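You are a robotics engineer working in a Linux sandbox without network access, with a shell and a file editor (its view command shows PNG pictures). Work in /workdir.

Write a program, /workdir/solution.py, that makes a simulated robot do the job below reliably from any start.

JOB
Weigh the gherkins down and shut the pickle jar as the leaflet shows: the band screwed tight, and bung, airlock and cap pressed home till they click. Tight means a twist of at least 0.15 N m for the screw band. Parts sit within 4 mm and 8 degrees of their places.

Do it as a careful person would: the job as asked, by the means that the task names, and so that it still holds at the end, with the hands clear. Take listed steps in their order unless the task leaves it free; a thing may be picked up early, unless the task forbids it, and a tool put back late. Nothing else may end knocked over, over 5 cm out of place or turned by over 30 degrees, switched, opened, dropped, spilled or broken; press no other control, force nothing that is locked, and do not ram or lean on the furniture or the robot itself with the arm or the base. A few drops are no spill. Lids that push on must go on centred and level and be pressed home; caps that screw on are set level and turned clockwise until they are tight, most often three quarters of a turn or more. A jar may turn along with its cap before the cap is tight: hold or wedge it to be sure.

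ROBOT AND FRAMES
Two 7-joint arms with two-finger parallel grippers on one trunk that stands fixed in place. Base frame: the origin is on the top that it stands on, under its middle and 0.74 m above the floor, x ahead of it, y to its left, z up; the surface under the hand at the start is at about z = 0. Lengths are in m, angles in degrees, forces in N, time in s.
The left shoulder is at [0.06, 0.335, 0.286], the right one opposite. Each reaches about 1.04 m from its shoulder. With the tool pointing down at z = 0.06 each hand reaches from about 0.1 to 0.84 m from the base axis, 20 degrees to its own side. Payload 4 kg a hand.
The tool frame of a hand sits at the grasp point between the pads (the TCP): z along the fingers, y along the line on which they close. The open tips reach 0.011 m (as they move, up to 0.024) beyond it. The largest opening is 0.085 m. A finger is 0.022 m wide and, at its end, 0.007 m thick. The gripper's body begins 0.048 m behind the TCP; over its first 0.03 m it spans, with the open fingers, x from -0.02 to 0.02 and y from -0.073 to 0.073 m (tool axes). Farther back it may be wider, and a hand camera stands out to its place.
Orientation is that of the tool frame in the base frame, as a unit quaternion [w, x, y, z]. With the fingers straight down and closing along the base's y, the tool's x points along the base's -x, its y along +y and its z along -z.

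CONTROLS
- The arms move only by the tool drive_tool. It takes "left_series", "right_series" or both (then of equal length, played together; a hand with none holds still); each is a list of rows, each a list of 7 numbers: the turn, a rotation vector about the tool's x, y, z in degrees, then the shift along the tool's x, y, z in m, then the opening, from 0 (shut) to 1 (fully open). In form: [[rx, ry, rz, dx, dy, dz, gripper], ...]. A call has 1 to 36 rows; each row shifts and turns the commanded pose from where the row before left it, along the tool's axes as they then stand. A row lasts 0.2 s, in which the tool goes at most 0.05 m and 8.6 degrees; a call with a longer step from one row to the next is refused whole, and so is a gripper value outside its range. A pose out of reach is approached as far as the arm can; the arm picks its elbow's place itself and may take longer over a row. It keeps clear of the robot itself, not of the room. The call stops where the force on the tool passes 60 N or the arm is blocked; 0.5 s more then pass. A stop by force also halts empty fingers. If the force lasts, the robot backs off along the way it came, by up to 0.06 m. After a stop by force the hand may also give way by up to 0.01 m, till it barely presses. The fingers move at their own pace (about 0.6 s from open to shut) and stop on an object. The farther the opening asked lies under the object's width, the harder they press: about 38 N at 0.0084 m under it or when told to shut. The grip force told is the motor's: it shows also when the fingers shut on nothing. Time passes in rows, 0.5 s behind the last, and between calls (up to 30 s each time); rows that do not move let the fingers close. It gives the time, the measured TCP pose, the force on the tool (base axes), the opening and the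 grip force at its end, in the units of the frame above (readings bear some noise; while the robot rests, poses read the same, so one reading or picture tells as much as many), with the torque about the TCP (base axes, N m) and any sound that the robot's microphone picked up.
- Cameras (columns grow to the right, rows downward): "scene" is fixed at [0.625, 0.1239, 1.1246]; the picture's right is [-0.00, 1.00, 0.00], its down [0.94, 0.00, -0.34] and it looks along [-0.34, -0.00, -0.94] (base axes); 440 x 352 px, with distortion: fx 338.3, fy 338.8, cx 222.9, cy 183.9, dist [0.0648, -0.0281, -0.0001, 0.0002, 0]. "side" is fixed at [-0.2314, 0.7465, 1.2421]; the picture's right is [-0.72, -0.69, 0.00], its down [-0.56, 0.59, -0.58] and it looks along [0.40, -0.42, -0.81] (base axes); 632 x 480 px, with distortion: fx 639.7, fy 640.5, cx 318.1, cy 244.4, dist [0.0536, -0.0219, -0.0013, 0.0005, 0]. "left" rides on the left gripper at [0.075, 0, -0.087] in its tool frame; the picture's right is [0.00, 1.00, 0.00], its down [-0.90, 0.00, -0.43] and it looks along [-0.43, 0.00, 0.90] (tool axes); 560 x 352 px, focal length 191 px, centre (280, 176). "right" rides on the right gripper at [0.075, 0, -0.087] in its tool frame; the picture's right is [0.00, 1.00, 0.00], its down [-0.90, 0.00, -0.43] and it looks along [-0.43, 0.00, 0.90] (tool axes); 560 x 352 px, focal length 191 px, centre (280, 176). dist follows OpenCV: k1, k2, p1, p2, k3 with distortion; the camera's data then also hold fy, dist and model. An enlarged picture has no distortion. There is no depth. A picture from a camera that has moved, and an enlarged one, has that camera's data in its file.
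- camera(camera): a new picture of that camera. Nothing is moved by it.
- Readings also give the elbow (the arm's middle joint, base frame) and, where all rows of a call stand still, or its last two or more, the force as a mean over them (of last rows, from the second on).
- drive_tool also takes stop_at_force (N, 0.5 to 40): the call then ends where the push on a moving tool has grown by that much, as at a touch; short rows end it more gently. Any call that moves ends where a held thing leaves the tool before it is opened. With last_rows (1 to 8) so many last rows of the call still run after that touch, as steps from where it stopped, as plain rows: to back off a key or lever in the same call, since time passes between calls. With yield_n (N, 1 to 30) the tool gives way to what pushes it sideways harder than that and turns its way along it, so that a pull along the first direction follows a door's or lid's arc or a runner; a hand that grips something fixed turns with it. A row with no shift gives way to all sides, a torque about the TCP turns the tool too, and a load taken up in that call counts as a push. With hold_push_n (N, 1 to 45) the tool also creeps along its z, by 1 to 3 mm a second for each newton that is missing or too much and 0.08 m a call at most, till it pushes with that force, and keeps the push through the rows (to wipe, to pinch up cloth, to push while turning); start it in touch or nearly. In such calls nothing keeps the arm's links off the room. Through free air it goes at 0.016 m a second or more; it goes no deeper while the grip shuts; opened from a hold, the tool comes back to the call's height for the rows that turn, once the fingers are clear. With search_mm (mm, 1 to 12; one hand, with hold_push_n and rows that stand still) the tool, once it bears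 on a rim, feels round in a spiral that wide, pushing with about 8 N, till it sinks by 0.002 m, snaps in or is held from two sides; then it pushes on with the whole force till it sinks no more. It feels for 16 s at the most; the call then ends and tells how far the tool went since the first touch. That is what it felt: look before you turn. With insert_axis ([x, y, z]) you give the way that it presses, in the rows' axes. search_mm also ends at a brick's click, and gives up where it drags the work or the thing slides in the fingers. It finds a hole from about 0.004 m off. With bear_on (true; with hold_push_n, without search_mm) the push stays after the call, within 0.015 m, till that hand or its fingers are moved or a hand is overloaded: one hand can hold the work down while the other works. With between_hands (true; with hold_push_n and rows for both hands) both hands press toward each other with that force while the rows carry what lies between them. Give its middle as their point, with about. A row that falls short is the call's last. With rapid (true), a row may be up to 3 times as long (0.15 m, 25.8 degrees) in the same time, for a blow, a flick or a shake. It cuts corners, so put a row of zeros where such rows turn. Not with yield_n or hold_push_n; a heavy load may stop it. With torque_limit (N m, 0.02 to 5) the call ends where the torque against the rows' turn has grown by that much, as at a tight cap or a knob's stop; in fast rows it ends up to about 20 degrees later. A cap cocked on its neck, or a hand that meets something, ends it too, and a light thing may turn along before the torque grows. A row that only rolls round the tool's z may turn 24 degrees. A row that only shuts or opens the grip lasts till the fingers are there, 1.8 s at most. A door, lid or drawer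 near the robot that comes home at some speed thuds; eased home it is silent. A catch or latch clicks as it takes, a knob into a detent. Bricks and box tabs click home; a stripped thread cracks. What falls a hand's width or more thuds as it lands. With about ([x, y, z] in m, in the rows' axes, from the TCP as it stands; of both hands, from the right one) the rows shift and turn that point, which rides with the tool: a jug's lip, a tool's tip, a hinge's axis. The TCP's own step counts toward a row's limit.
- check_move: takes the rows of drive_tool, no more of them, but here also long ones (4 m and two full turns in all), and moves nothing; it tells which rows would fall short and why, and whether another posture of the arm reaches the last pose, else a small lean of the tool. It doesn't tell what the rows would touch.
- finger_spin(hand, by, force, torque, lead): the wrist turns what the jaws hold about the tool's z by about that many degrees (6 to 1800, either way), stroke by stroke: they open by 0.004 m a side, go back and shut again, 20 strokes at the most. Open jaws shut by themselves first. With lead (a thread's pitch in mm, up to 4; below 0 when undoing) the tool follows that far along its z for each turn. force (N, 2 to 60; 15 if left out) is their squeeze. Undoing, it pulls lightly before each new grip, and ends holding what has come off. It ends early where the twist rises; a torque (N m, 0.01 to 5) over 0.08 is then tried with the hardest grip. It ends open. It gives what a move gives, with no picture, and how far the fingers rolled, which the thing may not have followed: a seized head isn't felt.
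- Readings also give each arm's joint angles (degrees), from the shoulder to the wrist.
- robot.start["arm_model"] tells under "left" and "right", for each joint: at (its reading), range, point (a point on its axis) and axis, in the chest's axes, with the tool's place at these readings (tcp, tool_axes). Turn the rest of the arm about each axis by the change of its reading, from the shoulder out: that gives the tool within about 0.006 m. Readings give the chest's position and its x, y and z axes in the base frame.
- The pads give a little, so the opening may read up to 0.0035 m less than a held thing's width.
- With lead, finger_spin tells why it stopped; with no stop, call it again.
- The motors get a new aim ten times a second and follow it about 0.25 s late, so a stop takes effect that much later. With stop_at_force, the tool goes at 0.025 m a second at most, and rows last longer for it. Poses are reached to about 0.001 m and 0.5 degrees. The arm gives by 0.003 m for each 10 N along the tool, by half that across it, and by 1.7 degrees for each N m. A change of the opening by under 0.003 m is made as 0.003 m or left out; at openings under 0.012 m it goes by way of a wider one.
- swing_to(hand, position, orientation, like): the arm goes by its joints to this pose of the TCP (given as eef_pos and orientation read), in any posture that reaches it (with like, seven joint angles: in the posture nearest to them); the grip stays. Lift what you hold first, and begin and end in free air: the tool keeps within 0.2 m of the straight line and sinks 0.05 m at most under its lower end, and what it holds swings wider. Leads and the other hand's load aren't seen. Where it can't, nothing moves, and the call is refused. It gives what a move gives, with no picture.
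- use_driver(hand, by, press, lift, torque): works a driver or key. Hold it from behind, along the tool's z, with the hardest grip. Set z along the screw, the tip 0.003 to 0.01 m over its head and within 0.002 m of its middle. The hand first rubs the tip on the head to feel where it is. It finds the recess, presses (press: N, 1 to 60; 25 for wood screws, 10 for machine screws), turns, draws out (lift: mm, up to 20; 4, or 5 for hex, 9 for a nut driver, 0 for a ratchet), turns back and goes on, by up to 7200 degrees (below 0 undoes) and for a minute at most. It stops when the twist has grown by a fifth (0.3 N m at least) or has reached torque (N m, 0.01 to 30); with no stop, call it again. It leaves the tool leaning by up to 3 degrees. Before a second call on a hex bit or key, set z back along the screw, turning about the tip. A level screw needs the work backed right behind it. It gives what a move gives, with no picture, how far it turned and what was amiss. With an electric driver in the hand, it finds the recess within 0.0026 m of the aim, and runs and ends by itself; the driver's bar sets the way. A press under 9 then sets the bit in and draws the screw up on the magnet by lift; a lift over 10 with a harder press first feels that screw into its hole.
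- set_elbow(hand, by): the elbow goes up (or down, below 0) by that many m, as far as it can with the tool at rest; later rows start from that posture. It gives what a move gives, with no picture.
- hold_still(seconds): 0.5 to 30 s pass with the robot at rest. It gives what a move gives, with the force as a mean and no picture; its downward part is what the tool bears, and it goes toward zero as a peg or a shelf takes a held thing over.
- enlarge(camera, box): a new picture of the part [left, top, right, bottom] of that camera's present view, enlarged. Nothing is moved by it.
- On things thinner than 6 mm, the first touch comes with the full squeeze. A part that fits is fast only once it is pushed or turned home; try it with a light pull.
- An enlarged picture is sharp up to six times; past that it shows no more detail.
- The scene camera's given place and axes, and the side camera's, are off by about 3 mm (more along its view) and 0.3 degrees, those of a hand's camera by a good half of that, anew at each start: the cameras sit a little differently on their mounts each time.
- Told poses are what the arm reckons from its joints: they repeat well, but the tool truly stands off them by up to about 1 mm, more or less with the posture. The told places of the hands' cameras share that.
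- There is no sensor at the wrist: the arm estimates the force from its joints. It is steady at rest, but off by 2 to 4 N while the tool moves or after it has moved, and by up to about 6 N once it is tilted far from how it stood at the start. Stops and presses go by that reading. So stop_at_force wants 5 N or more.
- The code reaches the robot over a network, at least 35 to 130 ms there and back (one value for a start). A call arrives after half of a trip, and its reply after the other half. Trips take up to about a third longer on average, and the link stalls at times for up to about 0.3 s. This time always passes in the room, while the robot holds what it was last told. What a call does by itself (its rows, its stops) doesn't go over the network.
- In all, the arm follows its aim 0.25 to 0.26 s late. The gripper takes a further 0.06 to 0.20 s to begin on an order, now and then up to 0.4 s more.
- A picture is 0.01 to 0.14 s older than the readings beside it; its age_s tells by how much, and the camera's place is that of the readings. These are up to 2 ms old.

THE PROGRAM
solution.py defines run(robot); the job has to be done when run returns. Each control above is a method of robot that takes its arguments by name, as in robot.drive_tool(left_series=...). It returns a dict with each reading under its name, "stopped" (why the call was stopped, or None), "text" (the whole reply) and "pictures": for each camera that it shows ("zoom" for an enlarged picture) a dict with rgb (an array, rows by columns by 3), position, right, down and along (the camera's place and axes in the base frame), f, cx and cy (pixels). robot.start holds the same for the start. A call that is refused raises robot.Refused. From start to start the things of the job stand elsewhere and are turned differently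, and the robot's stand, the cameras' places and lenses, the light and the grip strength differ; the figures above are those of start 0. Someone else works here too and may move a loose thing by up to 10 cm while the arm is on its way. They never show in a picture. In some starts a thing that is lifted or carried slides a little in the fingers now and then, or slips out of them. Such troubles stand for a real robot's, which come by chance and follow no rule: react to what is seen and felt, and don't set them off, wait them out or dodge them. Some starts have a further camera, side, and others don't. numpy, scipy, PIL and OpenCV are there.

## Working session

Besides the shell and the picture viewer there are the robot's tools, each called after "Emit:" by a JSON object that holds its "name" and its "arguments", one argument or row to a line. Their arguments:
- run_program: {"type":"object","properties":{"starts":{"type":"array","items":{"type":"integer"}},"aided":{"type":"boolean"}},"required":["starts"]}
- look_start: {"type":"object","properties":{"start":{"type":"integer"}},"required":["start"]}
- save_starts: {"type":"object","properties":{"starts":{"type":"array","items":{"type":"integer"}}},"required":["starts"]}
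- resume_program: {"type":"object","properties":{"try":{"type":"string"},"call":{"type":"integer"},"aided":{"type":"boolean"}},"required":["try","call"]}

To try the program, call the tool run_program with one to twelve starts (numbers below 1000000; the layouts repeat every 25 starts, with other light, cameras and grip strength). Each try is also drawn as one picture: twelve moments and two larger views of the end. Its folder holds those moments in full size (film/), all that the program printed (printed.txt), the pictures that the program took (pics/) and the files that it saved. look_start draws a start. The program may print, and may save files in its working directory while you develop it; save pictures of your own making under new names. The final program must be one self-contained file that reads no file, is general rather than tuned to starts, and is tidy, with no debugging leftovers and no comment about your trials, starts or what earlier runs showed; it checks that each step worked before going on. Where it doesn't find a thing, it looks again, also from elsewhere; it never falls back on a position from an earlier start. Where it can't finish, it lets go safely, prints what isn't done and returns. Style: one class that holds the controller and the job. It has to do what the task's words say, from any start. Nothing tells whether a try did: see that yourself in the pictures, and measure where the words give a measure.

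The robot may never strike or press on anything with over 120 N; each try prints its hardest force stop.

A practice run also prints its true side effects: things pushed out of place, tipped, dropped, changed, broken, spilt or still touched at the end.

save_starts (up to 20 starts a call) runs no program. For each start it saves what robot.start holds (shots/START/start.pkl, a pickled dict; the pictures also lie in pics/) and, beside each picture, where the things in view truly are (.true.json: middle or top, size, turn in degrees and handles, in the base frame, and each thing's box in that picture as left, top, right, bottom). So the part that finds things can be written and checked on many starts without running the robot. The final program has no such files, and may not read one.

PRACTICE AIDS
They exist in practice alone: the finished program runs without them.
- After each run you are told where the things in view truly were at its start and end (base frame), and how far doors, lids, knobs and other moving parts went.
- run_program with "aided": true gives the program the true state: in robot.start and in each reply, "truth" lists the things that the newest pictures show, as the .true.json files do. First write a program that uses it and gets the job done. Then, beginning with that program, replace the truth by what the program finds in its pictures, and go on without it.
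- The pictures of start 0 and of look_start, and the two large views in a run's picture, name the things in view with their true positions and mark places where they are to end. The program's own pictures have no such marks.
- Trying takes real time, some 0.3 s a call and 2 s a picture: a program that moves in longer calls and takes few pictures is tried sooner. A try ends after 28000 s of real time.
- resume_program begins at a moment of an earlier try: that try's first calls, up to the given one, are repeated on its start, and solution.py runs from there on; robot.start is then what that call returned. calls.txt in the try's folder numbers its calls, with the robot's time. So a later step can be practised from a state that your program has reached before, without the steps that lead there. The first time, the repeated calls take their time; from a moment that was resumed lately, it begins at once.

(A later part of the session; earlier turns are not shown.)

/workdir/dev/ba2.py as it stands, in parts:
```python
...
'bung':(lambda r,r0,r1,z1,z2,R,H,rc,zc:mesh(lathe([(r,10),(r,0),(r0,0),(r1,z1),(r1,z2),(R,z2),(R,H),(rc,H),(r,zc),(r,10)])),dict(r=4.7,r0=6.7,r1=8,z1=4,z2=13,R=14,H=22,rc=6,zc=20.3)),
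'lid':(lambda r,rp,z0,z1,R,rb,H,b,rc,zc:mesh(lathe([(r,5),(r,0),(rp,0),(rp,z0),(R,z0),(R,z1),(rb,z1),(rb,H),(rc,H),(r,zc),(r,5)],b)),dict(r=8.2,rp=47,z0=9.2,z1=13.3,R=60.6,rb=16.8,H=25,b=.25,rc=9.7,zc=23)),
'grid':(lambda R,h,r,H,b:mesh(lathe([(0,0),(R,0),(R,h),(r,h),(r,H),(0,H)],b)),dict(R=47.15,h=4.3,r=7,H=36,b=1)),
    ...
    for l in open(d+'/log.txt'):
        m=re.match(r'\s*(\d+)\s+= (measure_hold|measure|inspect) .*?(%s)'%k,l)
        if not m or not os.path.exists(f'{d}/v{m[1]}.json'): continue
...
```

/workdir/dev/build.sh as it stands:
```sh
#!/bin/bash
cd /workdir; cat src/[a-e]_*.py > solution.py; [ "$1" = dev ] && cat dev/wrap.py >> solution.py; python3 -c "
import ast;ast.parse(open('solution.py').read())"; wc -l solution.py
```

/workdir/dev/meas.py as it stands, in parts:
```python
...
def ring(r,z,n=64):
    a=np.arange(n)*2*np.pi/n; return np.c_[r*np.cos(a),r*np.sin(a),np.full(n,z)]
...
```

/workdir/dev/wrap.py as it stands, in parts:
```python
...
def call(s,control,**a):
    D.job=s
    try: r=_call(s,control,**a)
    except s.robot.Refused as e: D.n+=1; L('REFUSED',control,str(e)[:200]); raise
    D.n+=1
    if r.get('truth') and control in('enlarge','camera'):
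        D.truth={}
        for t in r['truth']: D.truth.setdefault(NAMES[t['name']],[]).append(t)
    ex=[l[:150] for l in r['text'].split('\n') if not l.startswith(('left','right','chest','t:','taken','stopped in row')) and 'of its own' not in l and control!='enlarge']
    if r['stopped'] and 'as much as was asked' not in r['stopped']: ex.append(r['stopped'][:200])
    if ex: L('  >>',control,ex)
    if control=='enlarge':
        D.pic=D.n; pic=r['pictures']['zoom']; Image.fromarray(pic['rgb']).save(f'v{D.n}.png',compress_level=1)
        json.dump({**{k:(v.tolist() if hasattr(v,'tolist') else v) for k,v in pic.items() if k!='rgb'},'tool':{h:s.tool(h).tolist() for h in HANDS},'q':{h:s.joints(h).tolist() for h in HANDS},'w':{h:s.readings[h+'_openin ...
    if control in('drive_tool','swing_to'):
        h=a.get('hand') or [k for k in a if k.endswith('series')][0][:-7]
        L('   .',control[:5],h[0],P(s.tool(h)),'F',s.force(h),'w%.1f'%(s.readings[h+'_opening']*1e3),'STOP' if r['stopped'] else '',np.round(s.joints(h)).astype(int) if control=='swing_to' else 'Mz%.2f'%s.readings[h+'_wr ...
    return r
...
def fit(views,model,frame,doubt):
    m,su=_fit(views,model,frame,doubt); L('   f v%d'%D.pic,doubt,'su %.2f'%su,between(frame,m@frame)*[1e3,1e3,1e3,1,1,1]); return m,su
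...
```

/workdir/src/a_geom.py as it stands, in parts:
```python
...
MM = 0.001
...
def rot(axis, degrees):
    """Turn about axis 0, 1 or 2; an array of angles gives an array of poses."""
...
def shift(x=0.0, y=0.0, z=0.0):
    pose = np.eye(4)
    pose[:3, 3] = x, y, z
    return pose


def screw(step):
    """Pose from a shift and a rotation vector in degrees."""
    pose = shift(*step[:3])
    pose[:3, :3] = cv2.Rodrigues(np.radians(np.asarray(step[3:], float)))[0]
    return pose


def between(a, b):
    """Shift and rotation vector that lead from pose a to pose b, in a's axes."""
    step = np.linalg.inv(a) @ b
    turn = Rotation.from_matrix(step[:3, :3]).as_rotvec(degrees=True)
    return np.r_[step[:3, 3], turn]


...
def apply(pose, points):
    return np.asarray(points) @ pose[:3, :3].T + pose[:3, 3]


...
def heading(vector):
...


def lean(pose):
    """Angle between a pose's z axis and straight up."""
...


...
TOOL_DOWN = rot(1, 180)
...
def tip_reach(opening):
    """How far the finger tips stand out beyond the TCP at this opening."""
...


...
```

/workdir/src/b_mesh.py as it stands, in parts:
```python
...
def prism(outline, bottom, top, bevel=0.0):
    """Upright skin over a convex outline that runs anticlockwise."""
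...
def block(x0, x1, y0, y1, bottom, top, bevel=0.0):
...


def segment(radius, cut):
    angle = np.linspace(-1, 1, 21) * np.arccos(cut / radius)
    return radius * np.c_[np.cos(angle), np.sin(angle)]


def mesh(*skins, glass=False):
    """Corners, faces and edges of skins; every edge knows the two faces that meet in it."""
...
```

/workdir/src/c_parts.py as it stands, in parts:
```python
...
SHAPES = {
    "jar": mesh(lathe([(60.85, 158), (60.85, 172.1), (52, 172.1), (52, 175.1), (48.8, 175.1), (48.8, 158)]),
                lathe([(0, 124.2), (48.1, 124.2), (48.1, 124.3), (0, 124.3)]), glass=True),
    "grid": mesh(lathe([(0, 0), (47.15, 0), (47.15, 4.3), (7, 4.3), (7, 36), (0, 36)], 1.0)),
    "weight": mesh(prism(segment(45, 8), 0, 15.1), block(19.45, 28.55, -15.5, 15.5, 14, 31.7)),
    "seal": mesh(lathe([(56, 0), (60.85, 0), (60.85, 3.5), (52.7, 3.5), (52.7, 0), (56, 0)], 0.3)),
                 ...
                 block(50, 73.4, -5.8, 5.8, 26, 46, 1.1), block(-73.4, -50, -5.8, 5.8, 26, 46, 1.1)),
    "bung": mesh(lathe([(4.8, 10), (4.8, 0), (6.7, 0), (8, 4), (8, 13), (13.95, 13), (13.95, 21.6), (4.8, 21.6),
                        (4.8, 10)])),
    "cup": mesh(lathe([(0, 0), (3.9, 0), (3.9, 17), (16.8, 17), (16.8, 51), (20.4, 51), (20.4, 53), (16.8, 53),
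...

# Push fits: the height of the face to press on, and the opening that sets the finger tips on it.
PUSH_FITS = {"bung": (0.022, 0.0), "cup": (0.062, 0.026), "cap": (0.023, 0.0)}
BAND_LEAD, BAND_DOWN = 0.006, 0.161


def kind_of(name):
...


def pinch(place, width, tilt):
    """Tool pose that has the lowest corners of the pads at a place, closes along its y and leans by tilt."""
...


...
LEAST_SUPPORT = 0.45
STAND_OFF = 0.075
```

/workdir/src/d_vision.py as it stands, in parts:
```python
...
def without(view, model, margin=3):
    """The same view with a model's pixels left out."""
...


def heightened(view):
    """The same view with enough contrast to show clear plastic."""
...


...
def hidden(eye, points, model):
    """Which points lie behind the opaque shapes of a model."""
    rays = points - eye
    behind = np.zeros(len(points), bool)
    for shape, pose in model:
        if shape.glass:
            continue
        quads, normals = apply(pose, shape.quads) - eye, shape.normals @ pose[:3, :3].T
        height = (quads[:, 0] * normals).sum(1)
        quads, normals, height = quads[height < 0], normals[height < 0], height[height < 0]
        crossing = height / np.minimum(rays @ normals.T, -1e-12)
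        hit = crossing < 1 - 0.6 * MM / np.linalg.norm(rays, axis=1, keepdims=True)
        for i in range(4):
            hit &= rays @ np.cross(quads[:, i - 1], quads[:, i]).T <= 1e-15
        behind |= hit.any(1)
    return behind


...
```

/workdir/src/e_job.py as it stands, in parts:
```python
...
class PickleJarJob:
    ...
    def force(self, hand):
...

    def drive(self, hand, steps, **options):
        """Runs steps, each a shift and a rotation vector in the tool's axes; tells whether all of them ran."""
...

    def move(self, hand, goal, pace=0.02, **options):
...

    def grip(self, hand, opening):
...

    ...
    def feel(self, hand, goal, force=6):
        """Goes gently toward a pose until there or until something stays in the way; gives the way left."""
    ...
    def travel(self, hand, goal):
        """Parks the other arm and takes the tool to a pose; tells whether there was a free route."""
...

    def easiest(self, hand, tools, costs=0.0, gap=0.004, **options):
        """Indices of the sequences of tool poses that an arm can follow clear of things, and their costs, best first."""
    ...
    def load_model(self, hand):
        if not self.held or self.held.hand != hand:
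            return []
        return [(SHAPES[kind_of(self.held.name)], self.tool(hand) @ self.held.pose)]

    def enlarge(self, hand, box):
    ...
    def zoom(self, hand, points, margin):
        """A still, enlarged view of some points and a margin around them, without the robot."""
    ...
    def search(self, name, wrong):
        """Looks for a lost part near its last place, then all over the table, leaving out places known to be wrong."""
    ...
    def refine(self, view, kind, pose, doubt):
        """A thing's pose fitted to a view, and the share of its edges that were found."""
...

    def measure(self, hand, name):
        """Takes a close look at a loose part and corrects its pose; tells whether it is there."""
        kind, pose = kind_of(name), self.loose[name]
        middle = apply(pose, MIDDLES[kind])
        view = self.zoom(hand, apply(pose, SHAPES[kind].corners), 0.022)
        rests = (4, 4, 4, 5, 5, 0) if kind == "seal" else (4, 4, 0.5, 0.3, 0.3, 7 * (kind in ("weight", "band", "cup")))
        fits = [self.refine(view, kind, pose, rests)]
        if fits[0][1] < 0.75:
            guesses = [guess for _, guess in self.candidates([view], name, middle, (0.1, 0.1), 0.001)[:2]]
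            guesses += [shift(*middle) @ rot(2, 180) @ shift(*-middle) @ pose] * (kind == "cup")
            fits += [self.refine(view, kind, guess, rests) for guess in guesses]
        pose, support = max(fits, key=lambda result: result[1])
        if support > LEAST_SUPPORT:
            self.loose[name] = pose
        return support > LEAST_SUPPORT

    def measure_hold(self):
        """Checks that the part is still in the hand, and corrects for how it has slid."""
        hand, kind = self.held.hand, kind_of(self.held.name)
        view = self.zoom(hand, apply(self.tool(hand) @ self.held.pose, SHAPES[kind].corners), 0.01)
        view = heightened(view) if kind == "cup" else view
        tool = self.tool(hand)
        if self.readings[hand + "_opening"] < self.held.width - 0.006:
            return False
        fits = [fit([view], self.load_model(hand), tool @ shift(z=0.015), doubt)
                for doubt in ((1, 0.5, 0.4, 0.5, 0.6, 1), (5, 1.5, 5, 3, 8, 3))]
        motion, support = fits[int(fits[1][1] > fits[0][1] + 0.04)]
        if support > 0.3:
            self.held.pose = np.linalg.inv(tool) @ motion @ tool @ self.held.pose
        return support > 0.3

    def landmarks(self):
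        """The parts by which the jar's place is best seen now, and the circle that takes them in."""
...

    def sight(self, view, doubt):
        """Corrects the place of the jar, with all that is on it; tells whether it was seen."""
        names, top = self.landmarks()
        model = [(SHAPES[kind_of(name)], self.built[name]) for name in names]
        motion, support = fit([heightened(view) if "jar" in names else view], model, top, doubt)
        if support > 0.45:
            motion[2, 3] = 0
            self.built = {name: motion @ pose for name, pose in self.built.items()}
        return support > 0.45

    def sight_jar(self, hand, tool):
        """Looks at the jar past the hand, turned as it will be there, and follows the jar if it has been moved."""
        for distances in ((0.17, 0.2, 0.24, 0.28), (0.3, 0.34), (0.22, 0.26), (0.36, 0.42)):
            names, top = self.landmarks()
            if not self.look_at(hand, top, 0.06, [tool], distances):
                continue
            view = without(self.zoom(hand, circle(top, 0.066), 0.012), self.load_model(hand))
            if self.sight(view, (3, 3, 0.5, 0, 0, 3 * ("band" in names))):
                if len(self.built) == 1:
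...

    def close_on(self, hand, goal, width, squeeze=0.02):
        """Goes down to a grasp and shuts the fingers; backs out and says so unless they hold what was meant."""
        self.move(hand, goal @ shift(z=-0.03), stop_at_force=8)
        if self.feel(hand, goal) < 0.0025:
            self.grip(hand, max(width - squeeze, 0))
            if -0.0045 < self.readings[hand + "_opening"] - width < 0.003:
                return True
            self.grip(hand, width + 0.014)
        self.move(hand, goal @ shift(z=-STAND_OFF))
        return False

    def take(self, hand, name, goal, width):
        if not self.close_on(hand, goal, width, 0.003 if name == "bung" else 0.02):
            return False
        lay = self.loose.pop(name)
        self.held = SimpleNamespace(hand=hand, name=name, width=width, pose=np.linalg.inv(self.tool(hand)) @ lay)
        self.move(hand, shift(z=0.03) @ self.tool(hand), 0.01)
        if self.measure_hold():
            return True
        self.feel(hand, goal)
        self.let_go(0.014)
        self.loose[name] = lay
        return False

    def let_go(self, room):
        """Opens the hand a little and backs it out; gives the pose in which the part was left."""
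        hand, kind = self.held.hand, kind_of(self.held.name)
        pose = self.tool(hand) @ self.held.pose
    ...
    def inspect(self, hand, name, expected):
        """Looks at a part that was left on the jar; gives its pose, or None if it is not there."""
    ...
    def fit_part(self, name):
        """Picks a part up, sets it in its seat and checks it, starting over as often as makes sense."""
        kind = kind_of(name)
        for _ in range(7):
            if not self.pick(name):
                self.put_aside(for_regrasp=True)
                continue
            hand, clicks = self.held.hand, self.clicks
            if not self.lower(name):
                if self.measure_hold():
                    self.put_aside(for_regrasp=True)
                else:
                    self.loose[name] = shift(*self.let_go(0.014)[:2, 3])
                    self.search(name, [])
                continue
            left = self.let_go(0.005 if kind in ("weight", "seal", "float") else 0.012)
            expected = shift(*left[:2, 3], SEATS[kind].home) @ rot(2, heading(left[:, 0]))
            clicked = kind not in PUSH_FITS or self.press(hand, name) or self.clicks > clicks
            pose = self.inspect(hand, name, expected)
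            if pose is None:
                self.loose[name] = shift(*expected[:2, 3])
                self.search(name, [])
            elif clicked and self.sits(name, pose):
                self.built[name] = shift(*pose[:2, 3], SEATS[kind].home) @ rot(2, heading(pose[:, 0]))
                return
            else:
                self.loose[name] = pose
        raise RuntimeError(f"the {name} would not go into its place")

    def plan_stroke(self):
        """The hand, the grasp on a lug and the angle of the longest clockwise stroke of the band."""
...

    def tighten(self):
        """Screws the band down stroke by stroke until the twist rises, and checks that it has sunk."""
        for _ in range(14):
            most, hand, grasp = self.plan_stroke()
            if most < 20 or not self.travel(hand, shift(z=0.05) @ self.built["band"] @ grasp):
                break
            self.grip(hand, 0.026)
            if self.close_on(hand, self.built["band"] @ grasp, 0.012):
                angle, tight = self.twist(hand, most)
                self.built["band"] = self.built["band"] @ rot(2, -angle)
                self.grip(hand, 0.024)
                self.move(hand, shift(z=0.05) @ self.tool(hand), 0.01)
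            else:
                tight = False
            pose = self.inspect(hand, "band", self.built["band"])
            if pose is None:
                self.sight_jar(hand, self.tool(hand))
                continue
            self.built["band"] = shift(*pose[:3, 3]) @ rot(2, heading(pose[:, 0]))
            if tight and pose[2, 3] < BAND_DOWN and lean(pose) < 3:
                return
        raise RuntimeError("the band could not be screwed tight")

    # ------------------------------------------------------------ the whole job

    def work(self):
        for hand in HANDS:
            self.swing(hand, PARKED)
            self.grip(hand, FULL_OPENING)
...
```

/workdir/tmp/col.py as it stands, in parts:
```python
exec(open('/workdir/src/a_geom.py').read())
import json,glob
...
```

View /workdir/tmp/m.png

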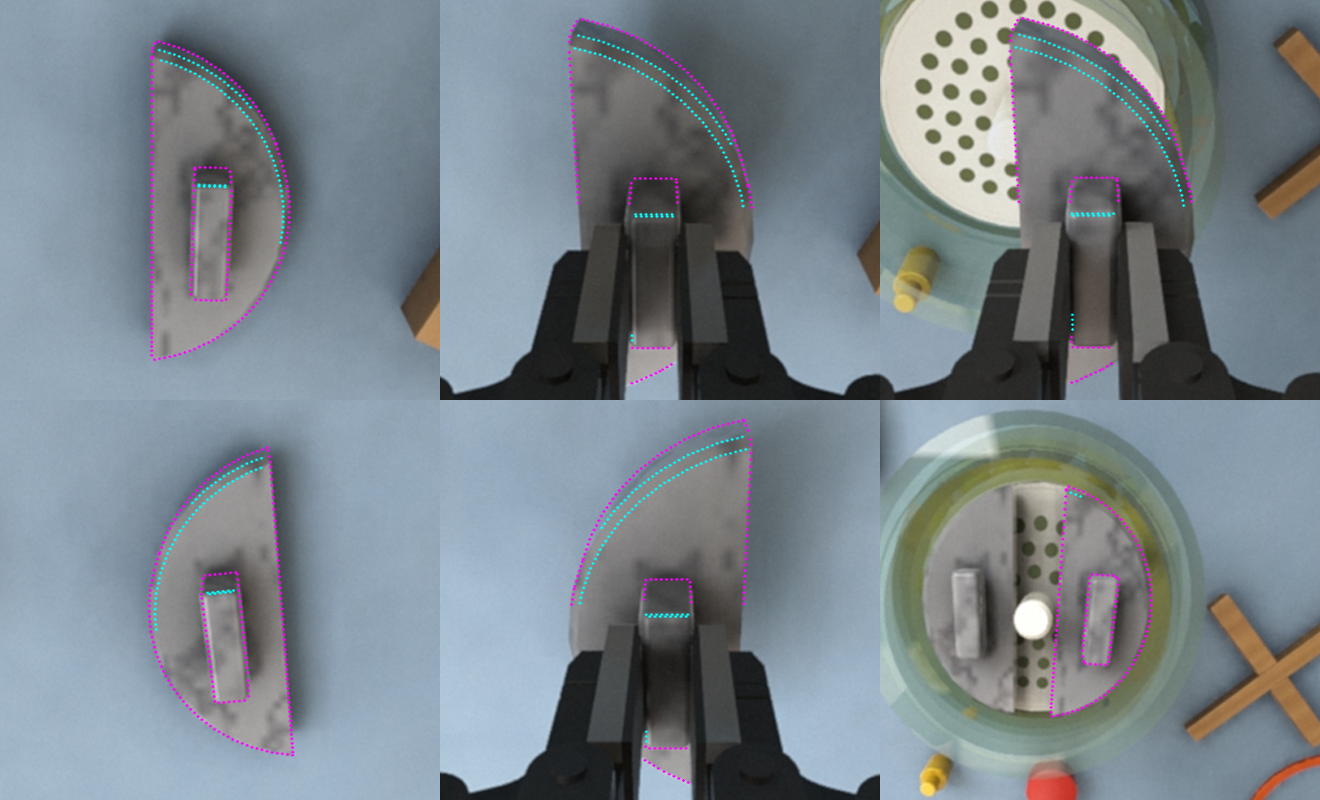

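```bash
cd /workdir && sed -i "s/(r,zc),(r,5)\],b)),dict(r=8.2,rp=47,z0=9.2,z1=13.3,R=60.6,rb=16.8,H=25,b=.25,/(r,zc),(r,5)])),dict(r=8.2,rp=47,z0=9.2,z1=13.3,R=60.6,rb=16.8,H=25,b=.25,/" dev/ba2.py && python3 dev/ba2.py lid runs/021_start0 runs/021_start1
python3 - <<'E'
import re
def sub(f,a,b):
    s=open(f).read(); assert s.count(a)==1,(f,a,s.count(a)); open(f,'w').write(s.replace(a,b))
B='src/b_mesh.py'; C='src/c_parts.py'; V='src/d_vision.py'; J='src/e_job.py'; A='src/a_geom.py'
sub(B,'''def segment(radius, cut):
    angle = np.linspace(-1, 1, 21) * np.arccos(cut / radius)
    return radius * np.c_[np.cos(angle), np.sin(angle)]
''','''def half_lathe(profile, cut):
    """What lies beyond x = cut of a solid with this profile of (radius, height) points."""
    rings = []
    for radius, z in profile:
        angle = np.linspace(-1, 1, 21) * np.arccos(cut / radius)
        rings.append(np.c_[radius * np.cos(angle), radius * np.sin(angle), np.full(21, z)])
    bottom, top = (np.broadcast_to(ring.mean(0), ring.shape) for ring in (rings[0], rings[-1]))
    return MM * np.array([bottom, *rings, top])
''')
sub(C,'''mesh(prism(segment(45, 8), 0, 15.1), block(19.45, 28.55, -15.5, 15.5, 14, 31.7)),''','''mesh(half_lathe([(45.2, 0), (45.2, 13.4), (43.3, 15.9)], 8),
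                   block(19.4, 28.6, -15.5, 15.5, 15.9, 31.5)),''')
sub(C,'''(13.95, 21.6), (4.8, 21.6),
                        (4.8, 10)])),''','''(13.95, 21.6), (6.1, 21.6),
                        (4.8, 20.9), (4.8, 10)])),''')
sub(V,'''shape.normals @ pose[:3, :3].T
''','''shape.normals @ np.linalg.inv(pose[:3, :3])
''')
sub(C,'''# Push fits: the height of the face to press on, and the opening that sets the finger tips on it.
PUSH_FITS = {"bung": (0.022, 0.0), "cup": (0.062, 0.026), "cap": (0.023, 0.0)}
BAND_LEAD, BAND_DOWN = 0.006, 0.161
''','''# Push fits: the height of the face to press on, the opening that sets the finger tips on it, and the height
# and the width at which the part can be turned.
PUSH_FITS = {"bung": (0.022, 0.0, 0.015, 0.028), "cup": (0.062, 0.026, 0.0545, 0.034), "cap": (0.023, 0.0, 0.01, 0.042)}

# The band's thread: its lead, the height under which the band is down, and the rise in twist that means tight.
BAND_LEAD, BAND_DOWN, TIGHT_TWIST = 0.006, 0.161, 0.5
''')
sub(A,'''def screw(step):''','''def swivel(point, degrees):
    """Turn about the upright through a point."""
    return shift(*point) @ rot(2, degrees) @ shift(*-point)


def screw(step):''')
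sub(J,'''        return [(SHAPES[kind_of(self.held.name)], self.tool(hand) @ self.held.pose)]
''','''        squash = np.eye(4)
        if self.held.name == "bung":
            squash[1, 1] = np.clip(self.readings[hand + "_opening"] / self.held.width + 0.02, 0.3, 1)
        return [(SHAPES[kind_of(self.held.name)], self.tool(hand) @ squash @ self.held.pose)]
''')
sub(J,'''[shift(*middle) @ rot(2, 180) @ shift(*-middle) @ pose]''','''[swivel(middle, 180) @ pose]''')
s=open(J).read()
def rep(s,name,new):
    m=re.search(r'    def %s\(.*?(?=\n    def |\n    # ---|\n\ndef )'%name,s,re.S); assert m,name
    return s[:m.start()]+new.strip('\n')+'\n'+s[m.end():]
s=rep(s,'measure_hold','''
    def measure_hold(self):
        """Checks that the part is still in the hand, and corrects for how it has slid."""
        hand, kind = self.held.hand, kind_of(self.held.name)
        view = self.zoom(hand, apply(self.tool(hand) @ self.held.pose, SHAPES[kind].corners), 0.01)
        view = heightened(view) if kind == "cup" else view
        tool = self.tool(hand)
        if self.readings[hand + "_opening"] < 0.4 * self.held.width:
            return False
        fits = [fit([view], self.load_model(hand), tool @ shift(z=0.015), doubt)
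                for doubt in ((1, 0.4, 0.4, 0.4, 0.6, 0.7), (5, 0.4, 5, 0.6, 8, 1))]
        motion, support = fits[int(fits[1][1] > fits[0][1] + 0.06)]
        if support > 0.3:
            self.held.pose = np.linalg.inv(tool) @ motion @ tool @ self.held.pose
        return support > 0.3
''')
s=rep(s,'sight','''
    def sight(self, view, doubt):
        """Corrects the place of the jar, with all that is on it; tells whether it was seen."""
        names, top = self.landmarks()
        model = {name: (SHAPES[kind_of(name)], self.built[name]) for name in names}
        motion, support = fit([heightened(view) if "jar" in names else view], list(model.values()), top, doubt)
        if support < LEAST_SUPPORT:
            return False
        self.built = {name: motion @ pose for name, pose in self.built.items()}
        if "band" in names:
            name = names[-1]
            around = without(view, [(SHAPES["band"], self.built["band"])])
            pose, support = self.refine(around, name, self.built[name], (1.2, 1.2, 0, 0, 0, 0))
            if support > LEAST_SUPPORT:
                self.built[name] = pose
        self.built = {name: shift(z=-motion[2, 3]) @ pose for name, pose in self.built.items()}
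        return True
''')
s=rep(s,'close_on','''
    def close_on(self, hand, goal, width, soft=False):
        """Goes down to a grasp and shuts the fingers; backs out and says so unless they hold what was meant."""
        self.move(hand, goal @ shift(z=-0.03), stop_at_force=8)
        if self.feel(hand, goal) < 0.0025:
            self.grip(hand, 0)
            if (0.4 * width if soft else width - 0.0045) < self.readings[hand + "_opening"] < width + 0.003:
                return True
            self.grip(hand, width + 0.014)
        self.move(hand, goal @ shift(z=-STAND_OFF))
        return False
''')
s=rep(s,'take','''
    def take(self, hand, name, goal, width):
        """Grasps a loose part and lifts it; tells whether it has come along."""
        if not self.close_on(hand, goal, width, soft=name == "bung"):
            return False
        lay = self.loose.pop(name)
        missed = between(self.tool(hand), goal) * [1, 0, 1, 0, 1, 0]
        self.held = SimpleNamespace(hand=hand, name=name, width=width, pose=screw(missed) @ np.linalg.inv(goal) @ lay)
        self.move(hand, shift(z=0.03) @ self.tool(hand), 0.01)
        if self.measure_hold():
            return True
        self.feel(hand, goal)
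        self.let_go(0.014)
        self.loose[name] = lay
        return False
''')
s=rep(s,'press','''
    def ease_off(self, hand):
        """Takes up the arm's give after a push along the tool."""
        push = max(-self.force(hand) @ self.tool(hand)[:3, 2], 0)
        self.drive(hand, [[0, 0, -0.2 * MM * push, 0, 0, 0]] * 2)

    def press(self, hand, name):
        """Presses a push fit with the finger tips, and turns it a little while it will not click; tells if it did."""
        face, opening, height, width = PUSH_FITS[name]
        seats = self.seats(name)
        tools = seats @ shift(z=face) @ TOOL_DOWN @ shift(z=-tip_reach(opening))
        order, _ = self.easiest(hand, np.stack([shift(z=0.02) @ tools, tools, tools @ rot(2, 30)], 1),
                                opening=opening, fingers=False)
        if not len(order) or not self.travel(hand, shift(z=0.025) @ tools[order[0]]):
            return False
        goal, clicks = tools[order[0]], self.clicks
        for attempt in range(13):
            if attempt:
                self.grip(hand, width + 0.014)
                if not self.close_on(hand, seats[order[0]] @ pinch(shift(z=height), width, 0), width, name == "bung"):
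                    break
                self.move(hand, self.tool(hand) @ rot(2, 30))
                self.grip(hand, width + 0.012)
                self.move(hand, shift(z=0.025) @ goal)
            self.grip(hand, opening)
            self.move(hand, shift(z=0.014) @ goal, stop_at_force=8)
            on_top = 0.0005 < self.feel(hand, shift(z=-0.004) @ goal) < 0.014
            for push in (22, 36):
                if on_top and (push < 30 or self.clicks == clicks):
                    self.drive(hand, np.zeros((8, 6)), hold_push_n=push)
            self.ease_off(hand)
            self.move(hand, shift(z=0.025) @ goal, 0.01)
            if self.clicks > clicks or not on_top:
                break
        return self.clicks > clicks
''')
s=s.replace('''            clicked = kind not in PUSH_FITS or self.press(hand, name) or self.clicks > clicks
''','''            clicked = kind not in PUSH_FITS or self.clicks > clicks or self.press(hand, name)
''')
s=rep(s,'twist','''
    def twist(self, hand, most, lightly):
        """Turns the held band clockwise along its thread; gives the angle and whether it became tight.

        Unless lightly, the hand bears down on the band, which holds the jar fast on the table.
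        """
        centre, start = self.built["band"][:3, 3], self.tool(hand)
        bearing = {} if lightly else {"hold_push_n": 30}

        def torque():
            arm = self.tool(hand)[:3, 3] - centre
            return np.cross(arm, self.force(hand))[2] + self.readings[hand + "_wrist_torque"][2]

        self.drive(hand, np.zeros((8 if bearing else 1, 6)), **bearing)
        running, turned, high = [torque() + 0.25], 0, 0
        while (turned < most or high) and high < 2:
            angle = 2 if high else 8
            sink = BAND_LEAD * angle / 720 * lightly
            step = between(start, shift(z=-sink) @ swivel(centre, -angle / 2) @ start)
            free = self.drive(hand, [step, step], **bearing)
            turned += angle
            high = high + 1 if not free or torque() - np.median(running[-5:]) > TIGHT_TWIST else 0
            running += [] if high else [torque()]
        self.ease_off(hand)
        if high:
            self.move(hand, swivel(centre, 1.5) @ self.tool(hand))
        return (heading(start[:, 1]) - heading(self.tool(hand)[:, 1]) + 20) % 360 - 20, high > 0
''')
s=rep(s,'tighten','''
    def tighten(self):
        """Screws the band down stroke by stroke until the twist rises, and checks that it has sunk."""
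        turned = 0
        for _ in range(14):
            most, hand, grasp = self.plan_stroke()
            if most < 20 or not self.travel(hand, shift(z=0.05) @ self.built["band"] @ grasp):
                break
            self.grip(hand, 0.026)
            tight = False
            if self.close_on(hand, self.built["band"] @ grasp, 0.012):
                lightly = turned < 80
                angle, tight = self.twist(hand, min(most, 120) if lightly else most, lightly)
                turned += angle
                self.built["band"] = shift(z=-BAND_LEAD * angle / 360) @ self.built["band"] @ rot(2, -angle)
                self.grip(hand, 0.024)
                self.move(hand, shift(z=0.05) @ self.tool(hand), 0.01)
            pose = self.inspect(hand, "band", self.built["band"])
            if pose is None:
                self.sight_jar(hand, self.tool(hand))
                continue
            drift = shift(*(pose - self.built["band"])[:2, 3])
            self.built = {name: drift @ place for name, place in self.built.items()}
            self.built["band"] = shift(*pose[:3, 3]) @ rot(2, heading(pose[:, 0]))
            if tight and not lightly and pose[2, 3] < BAND_DOWN and lean(pose) < 3:
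                return
        raise RuntimeError("the band could not be screwed tight")
''')
open(J,'w').write(s)
E
grep -n "segment" src/*.py; sed -i "s/'w%.1f'%(s.readings\[h+'_opening'\]\*1e3),/'w%.1f'%(s.readings[h+'_opening']*1e3),/" dev/wrap.py; dev/build.sh dev
```

```text
lid r=9.21±0.30 rp=47.00±0.70 z0=10.03±0.48 z1=12.94±0.29 R=60.63±0.12 rb=16.74±0.06 H=24.65±0.23 b=0.25±0.70 rc=8.28±0.06 zc=22.99±0.70
near 7 su 0.91->0.96 [-0.17 -0.07  0.58  0.01 -0.02 -0.  ] [2.   1.25 1.59 0.04 0.03 0.02]
measure 4 su 0.93->0.96 [-0.86 -0.08  0.13  0.04  0.01 -0.01] [0.4  0.61 0.17 0.03 0.04 0.02]
measure_hold 4 su 0.88->0.92 [-0.54 -0.12 -0.24  0.07  0.05 -0.01] [0.24 0.31 0.48 0.06 0.07 0.02]
inspect 2 su 0.95->0.97 [-0.51 -0.26 -0.58  0.04  0.06 -0.01] [0.73 0.09 0.33 0.   0.05 0.01]
1553 solution.py
```

```bash
cd /workdir; ls; wc -l src/*.py; cat src/c_parts.py
```

```text
dev
pics
runs
shots
solution.py
src
start0
tmp
  184 src/a_geom.py
   83 src/b_mesh.py
  158 src/c_parts.py
  282 src/d_vision.py
  772 src/e_job.py
 1479 total


# ---------------------------------------------------------------- the things
# Every part has its origin under its middle, as it stands when it is fitted;
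# a weight has it on the axis of the jar.

LEAFLET_FACE = shift(y=-0.096) @ rot(0, 63)
SHAPES = {
    "jar": mesh(lathe([(60.85, 158), (60.85, 172.1), (52, 172.1), (52, 175.1), (48.8, 175.1), (48.8, 158)]),
                lathe([(0, 124.2), (48.1, 124.2), (48.1, 124.3), (0, 124.3)]), glass=True),
    "grid": mesh(lathe([(0, 0), (47.15, 0), (47.15, 4.3), (7, 4.3), (7, 36), (0, 36)], 1.0)),
    "weight": mesh(half_lathe([(45.2, 0), (45.2, 13.4), (43.3, 15.9)], 8),
                   block(19.4, 28.6, -15.5, 15.5, 15.9, 31.5)),
    "seal": mesh(lathe([(56, 0), (60.85, 0), (60.85, 3.5), (52.7, 3.5), (52.7, 0), (56, 0)], 0.3)),
    "lid": mesh(lathe([(8.2, 5), (8.2, 0), (47, 0), (47, 9.2), (60.55, 9.2), (60.55, 13.3), (16.8, 13.3), (16.8, 25),
                       (8.2, 25), (8.2, 5)], 0.25)),
    "band": mesh(lathe([(63, 10), (63, 0), (65.75, 0), (65.75, 26), (51.8, 26), (51.8, 23), (63, 23), (63, 10)], 0.8),
                 block(50, 73.4, -5.8, 5.8, 26, 46, 1.1), block(-73.4, -50, -5.8, 5.8, 26, 46, 1.1)),
    "bung": mesh(lathe([(4.8, 10), (4.8, 0), (6.7, 0), (8, 4), (8, 13), (13.95, 13), (13.95, 21.6), (6.1, 21.6),
                        (4.8, 20.9), (4.8, 10)])),
    "cup": mesh(lathe([(0, 0), (3.9, 0), (3.9, 17), (16.8, 17), (16.8, 51), (20.4, 51), (20.4, 53), (16.8, 53),
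                       (16.8, 61.6), (14.8, 61.6), (14.8, 20), (0, 20)])),
    "float": mesh(lathe([(0, 0), (10.45, 0), (10.45, 29), (5.95, 29), (5.95, 43.9), (0, 43.9)], 0.85)),
    "cap": mesh(lathe([(0, 20), (18.5, 20), (18.5, 0), (20.7, 0), (20.7, 22.4), (0, 22.4)], 0.55)),
    "cross": mesh(block(-70, 70, -7, 7, 0, 12), block(-7, 7, -70, 70, 0, 12)),
    "rack": mesh(block(-60, 60, -28, 28, 0, 20)),
    "leaflet": mesh(apply(LEAFLET_FACE, block(-210, 210, 0, 297, -1, 0))),
}
PAD = [(-10.9, -26.3), (10.9, -26.3), (10.9, 6.6), (9.6, 9.6), (6.6, 10.9), (-6.6, 10.9), (-9.6, 9.6), (-10.9, 6.6)]
OPEN_PADS = mesh(*(apply(rot(2, side) @ rot(0, 90), prism(PAD, *layer))
                   for side in (0, 180) for layer in ((42.54, 44.07), (44.07, 49.18))))
BRINE = mesh(lathe([(0, 124), (48, 124), (48, 125), (0, 125)]))
LEAFLET_BODY = mesh(apply(LEAFLET_FACE, block(-218, 218, -8, 305, -1, 6)), block(-218, 218, 30, 105, 0, 260),
                    block(-218, 218, -96, 105, 0, 1))
JAR_BODY = mesh(lathe([(70, 0), (70, 140), (61, 158), (61, 172), (52, 175), (49, 175), (49, 125), (0, 125)]))
BODIES = {**SHAPES, "jar": JAR_BODY, "leaflet": LEAFLET_BODY}
CLOUDS = {kind: cloud(shape, 0.013 if kind == "leaflet" else 0.007) for kind, shape in BODIES.items()}
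MIDDLES = {kind: (shape.corners.min(0) + shape.corners.max(0)) / 2 for kind, shape in BODIES.items()}
RADII = {kind: np.linalg.norm(shape.corners - MIDDLES[kind], axis=1).max() for kind, shape in BODIES.items()}

# Log of red over green, of blue over green and of brightness over the picture's; spread of the first two, of the last.
COLOURS = {
    "jar": (0.0, -0.6, -0.05, 0.22, 0.6), "grid": (0.0, -0.04, 0.35, 0.09, 0.3),
    "weight": (0.03, -0.03, -0.25, 0.07, 0.5), "seal": (0.76, -0.6, 0.3, 0.25, 0.7),
    "lid": (0.05, -0.1, 0.35, 0.09, 0.3), "band": (-0.5, -0.47, -0.3, 0.2, 0.8),
    "bung": (0.04, -0.02, -1.0, 0.12, 0.4), "cup": (-0.05, 0.0, 0.1, 0.06, 0.4),
    "float": (0.23, -1.05, 0.1, 0.3, 0.7), "cap": (0.98, -0.15, 0.2, 0.26, 0.7),
    "cross": (0.3, -0.43, 0.1, 0.15, 0.6), "rack": (0.28, -0.42, 0.1, 0.15, 0.6),
    "leaflet": (0.07, -0.12, 0.25, 0.08, 0.4),
}

# The ways in which a thing comes to rest: its pose, the height of its outline and the period of its turn.
UPRIGHT = np.eye(4)
RESTS = {
    "jar": [(UPRIGHT, 0.1245, 0)], "grid": [(UPRIGHT, 0.003, 0)], "weight": [(shift(x=-0.024), 0.011, 360)],
    "seal": [(UPRIGHT, 0.003, 0)], "lid": [(UPRIGHT, 0.012, 0)], "band": [(UPRIGHT, 0.024, 180)],
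    "bung": [(UPRIGHT, 0.019, 0)], "cup": [(shift(z=0.0183) @ rot(1, 84.2) @ shift(z=-0.031), 0.018, 360)],
    "float": [(UPRIGHT, 0.022, 0)], "cap": [(UPRIGHT, 0.018, 0)],
    "cross": [(UPRIGHT, 0.01, 90)], "rack": [(UPRIGHT, 0.018, 180)],
}


# The leaflet's steps. For each kind of part: what it is centred on, the heights of its foot where it first
# meets the jar, where it can be let go at the latest and where it is home, and the most that the tool may lean.
STEPS = ("grid", "weight 1", "weight 2", "seal", "lid", "band", "bung", "cup", "float", "cap")
SEATS = {kind: SimpleNamespace(on=on, entry=entry * MM, landed=landed * MM, home=home * MM, lean=most)
         for kind, (on, entry, landed, home, most) in {
             "grid": ("jar", 175, 129, 126, 20), "weight": ("grid", 175, 133, 130, 15),
             "seal": ("jar", 175, 176.5, 172, 20), "lid": ("jar", 176, 171, 168, 30),
             "band": ("lid", 181, 168.5, 165, 30), "bung": ("lid", 193, 187, 180, 30),
             "cup": ("bung", 202.5, 194, 186, 85), "float": ("bung", 248, 223, 213, 15),
             "cap": ("bung", 248, 244, 239.5, 30)}.items()}

# Push fits: the height of the face to press on, the opening that sets the finger tips on it, and the height
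# and the width at which the part can be turned.
PUSH_FITS = {"bung": (0.022, 0.0, 0.015, 0.028), "cup": (0.062, 0.026, 0.0545, 0.034), "cap": (0.023, 0.0, 0.01, 0.042)}

# The band's thread: its lead, the height under which the band is down, and the rise in twist that means tight.
BAND_LEAD, BAND_DOWN, TIGHT_TWIST = 0.006, 0.161, 0.5


def kind_of(name):
    return name.split()[0]


def pinch(place, width, tilt):
    """Tool pose that has the lowest corners of the pads at a place, closes along its y and leans by tilt."""
    corner = 0.0066 * np.clip(tilt / 30, -1, 1)
    rise = 0.0043 + (0.0066 - abs(corner)) * abs(np.sin(np.radians(tilt)))
    return place @ shift(z=rise) @ rot(1, tilt) @ TOOL_DOWN @ shift(x=corner, z=0.0043 - tip_reach(width))


def list_grasps(kind):
    """The ways to hold a part: tool poses in its frame, widths, costs, and whether it can be fitted so."""
    places = {
        "grid": [(spin @ shift(z=0.016), 0.014, 0) for spin in spins()],
        "weight": [(shift(0.024, 0, 0.023) @ rot(2, turn), 0.010, 0) for turn in (90, 270)]
        + [(shift(0.024, 0, 0.019) @ spin, 0.032, np.inf) for spin in spins(2)],
        "seal": [(spin @ shift(0.057, 0, 0.0007) @ rot(2, turn), 0.009, 0) for spin in spins() for turn in (90, 270)],
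        "lid": [(spin @ shift(z=0.0155), 0.034, 0) for spin in spins()],
        "band": [(spin @ shift(0.062, 0, 0.029) @ rot(2, turn), width, cost) for spin in spins(2)
                 for turn, width, cost in ((0, 0.012, 0), (180, 0.012, 0), (90, 0.024, 3), (270, 0.024, 3))]
        + [(spin @ shift(0.059, 0, 0.012) @ rot(2, turn), 0.014, np.inf)
           for spin in spins() if abs(spin[1, 0]) > 0.4 for turn in (90, 270)],
        "bung": [(spin @ shift(z=0.0135), 0.028, 0) for spin in spins()],
        "float": [(spin @ shift(z=0.033), 0.012, 0) for spin in spins()],
        "cap": [(spin @ shift(z=0.008), 0.042, 0) for spin in spins()],
    }
    if kind == "cup":
        grasps = []
        for tilt in range(40, 90, 5):
            level = 0.051 - (0.011 + 0.009 * np.cos(np.radians(tilt))) / np.sin(np.radians(tilt))
            tool = shift(z=level) @ rot(1, -tilt) @ TOOL_DOWN @ shift(z=0.009 - tip_reach(0.034))
            grasps += [(tool @ rot(2, turn), 0.034, cost + 0.15 * abs(tilt - 55), True)
                       for turn, cost in ((0, 0), (180, 10))]
    else:
        grasps = [(pinch(place, width, tilt), width, min(cost, 5) + 0.3 * abs(tilt),
                   cost < np.inf and abs(tilt) <= SEATS[kind].lean)
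                  for place, width, cost in places[kind] for tilt in range(-55, 56, 5)]
    return SimpleNamespace(**dict(zip(("tool", "width", "cost", "fits"), map(np.array, zip(*grasps)))))


GRASPS = {kind: list_grasps(kind) for kind in SEATS}


def tube(radius, length):
    return mesh(lathe([(0, 0), *((radius, z) for z in np.linspace(0, length, 8)), (0, length)])[:, ::4])


def hand_model(tool, opening):
    """The fingers and the palm, a little too large."""
    tip, half = tip_reach(opening) / MM, opening / MM / 2
    skins = [block(-24, 24, -62, 62, -90, -46)]
    for side in (rot(2, 0), rot(2, 180)):
        skins += [apply(side, skin) for skin in (
            block(-12, 12, half - 0.3, half + 8.5, tip - 39, tip + 1),
            block(-15, 15, half + 4, half + 15, tip - 50, tip - 6),
            block(-21, 21, half * 0.6 + 3, half + 30, -50, tip - 38))]
    return [(mesh(*skins), tool)]


def arm_model(hand, joints):
    """The foot and the links of an arm."""
    elbow, wrist, _ = arm_frames(hand, joints)
    return [(tube(53, 340), shift(*SHOULDER[hand][:2])), (tube(60, 440), elbow @ rot(0, 180)),
            (tube(56, 340), wrist @ rot(0, 180))]


POST = [(tube(56, 110), np.eye(4)), (tube(32, 900), shift(x=0.01) @ rot(1, -14))]

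# Places of the hand cameras for a look over the table: x, y to the hand's own side, z, and the forward lean.
SURVEYS = ([(0.24, 0.2, 0.46, 0), (0.44, 0.24, 0.5, 25)], [(0.3, 0.38, 0.46, 3), (0.52, 0.06, 0.5, 30)],
           [(0.3, 0.04, 0.5, -5), (0.46, 0.34, 0.52, 15)])
SEARCH_ORDER = ("jar", "band", "seal", "cap", "rack", "cross", "lid", "grid", "bung", "float", "weight 1", "weight 2",
                "cup")
LEAST_SCORE = {**dict.fromkeys(RESTS, 0.33), "cross": 0.18, "float": 0.15, "cup": 0.18}
LEAST_SUPPORT = 0.45
STAND_OFF = 0.075
```

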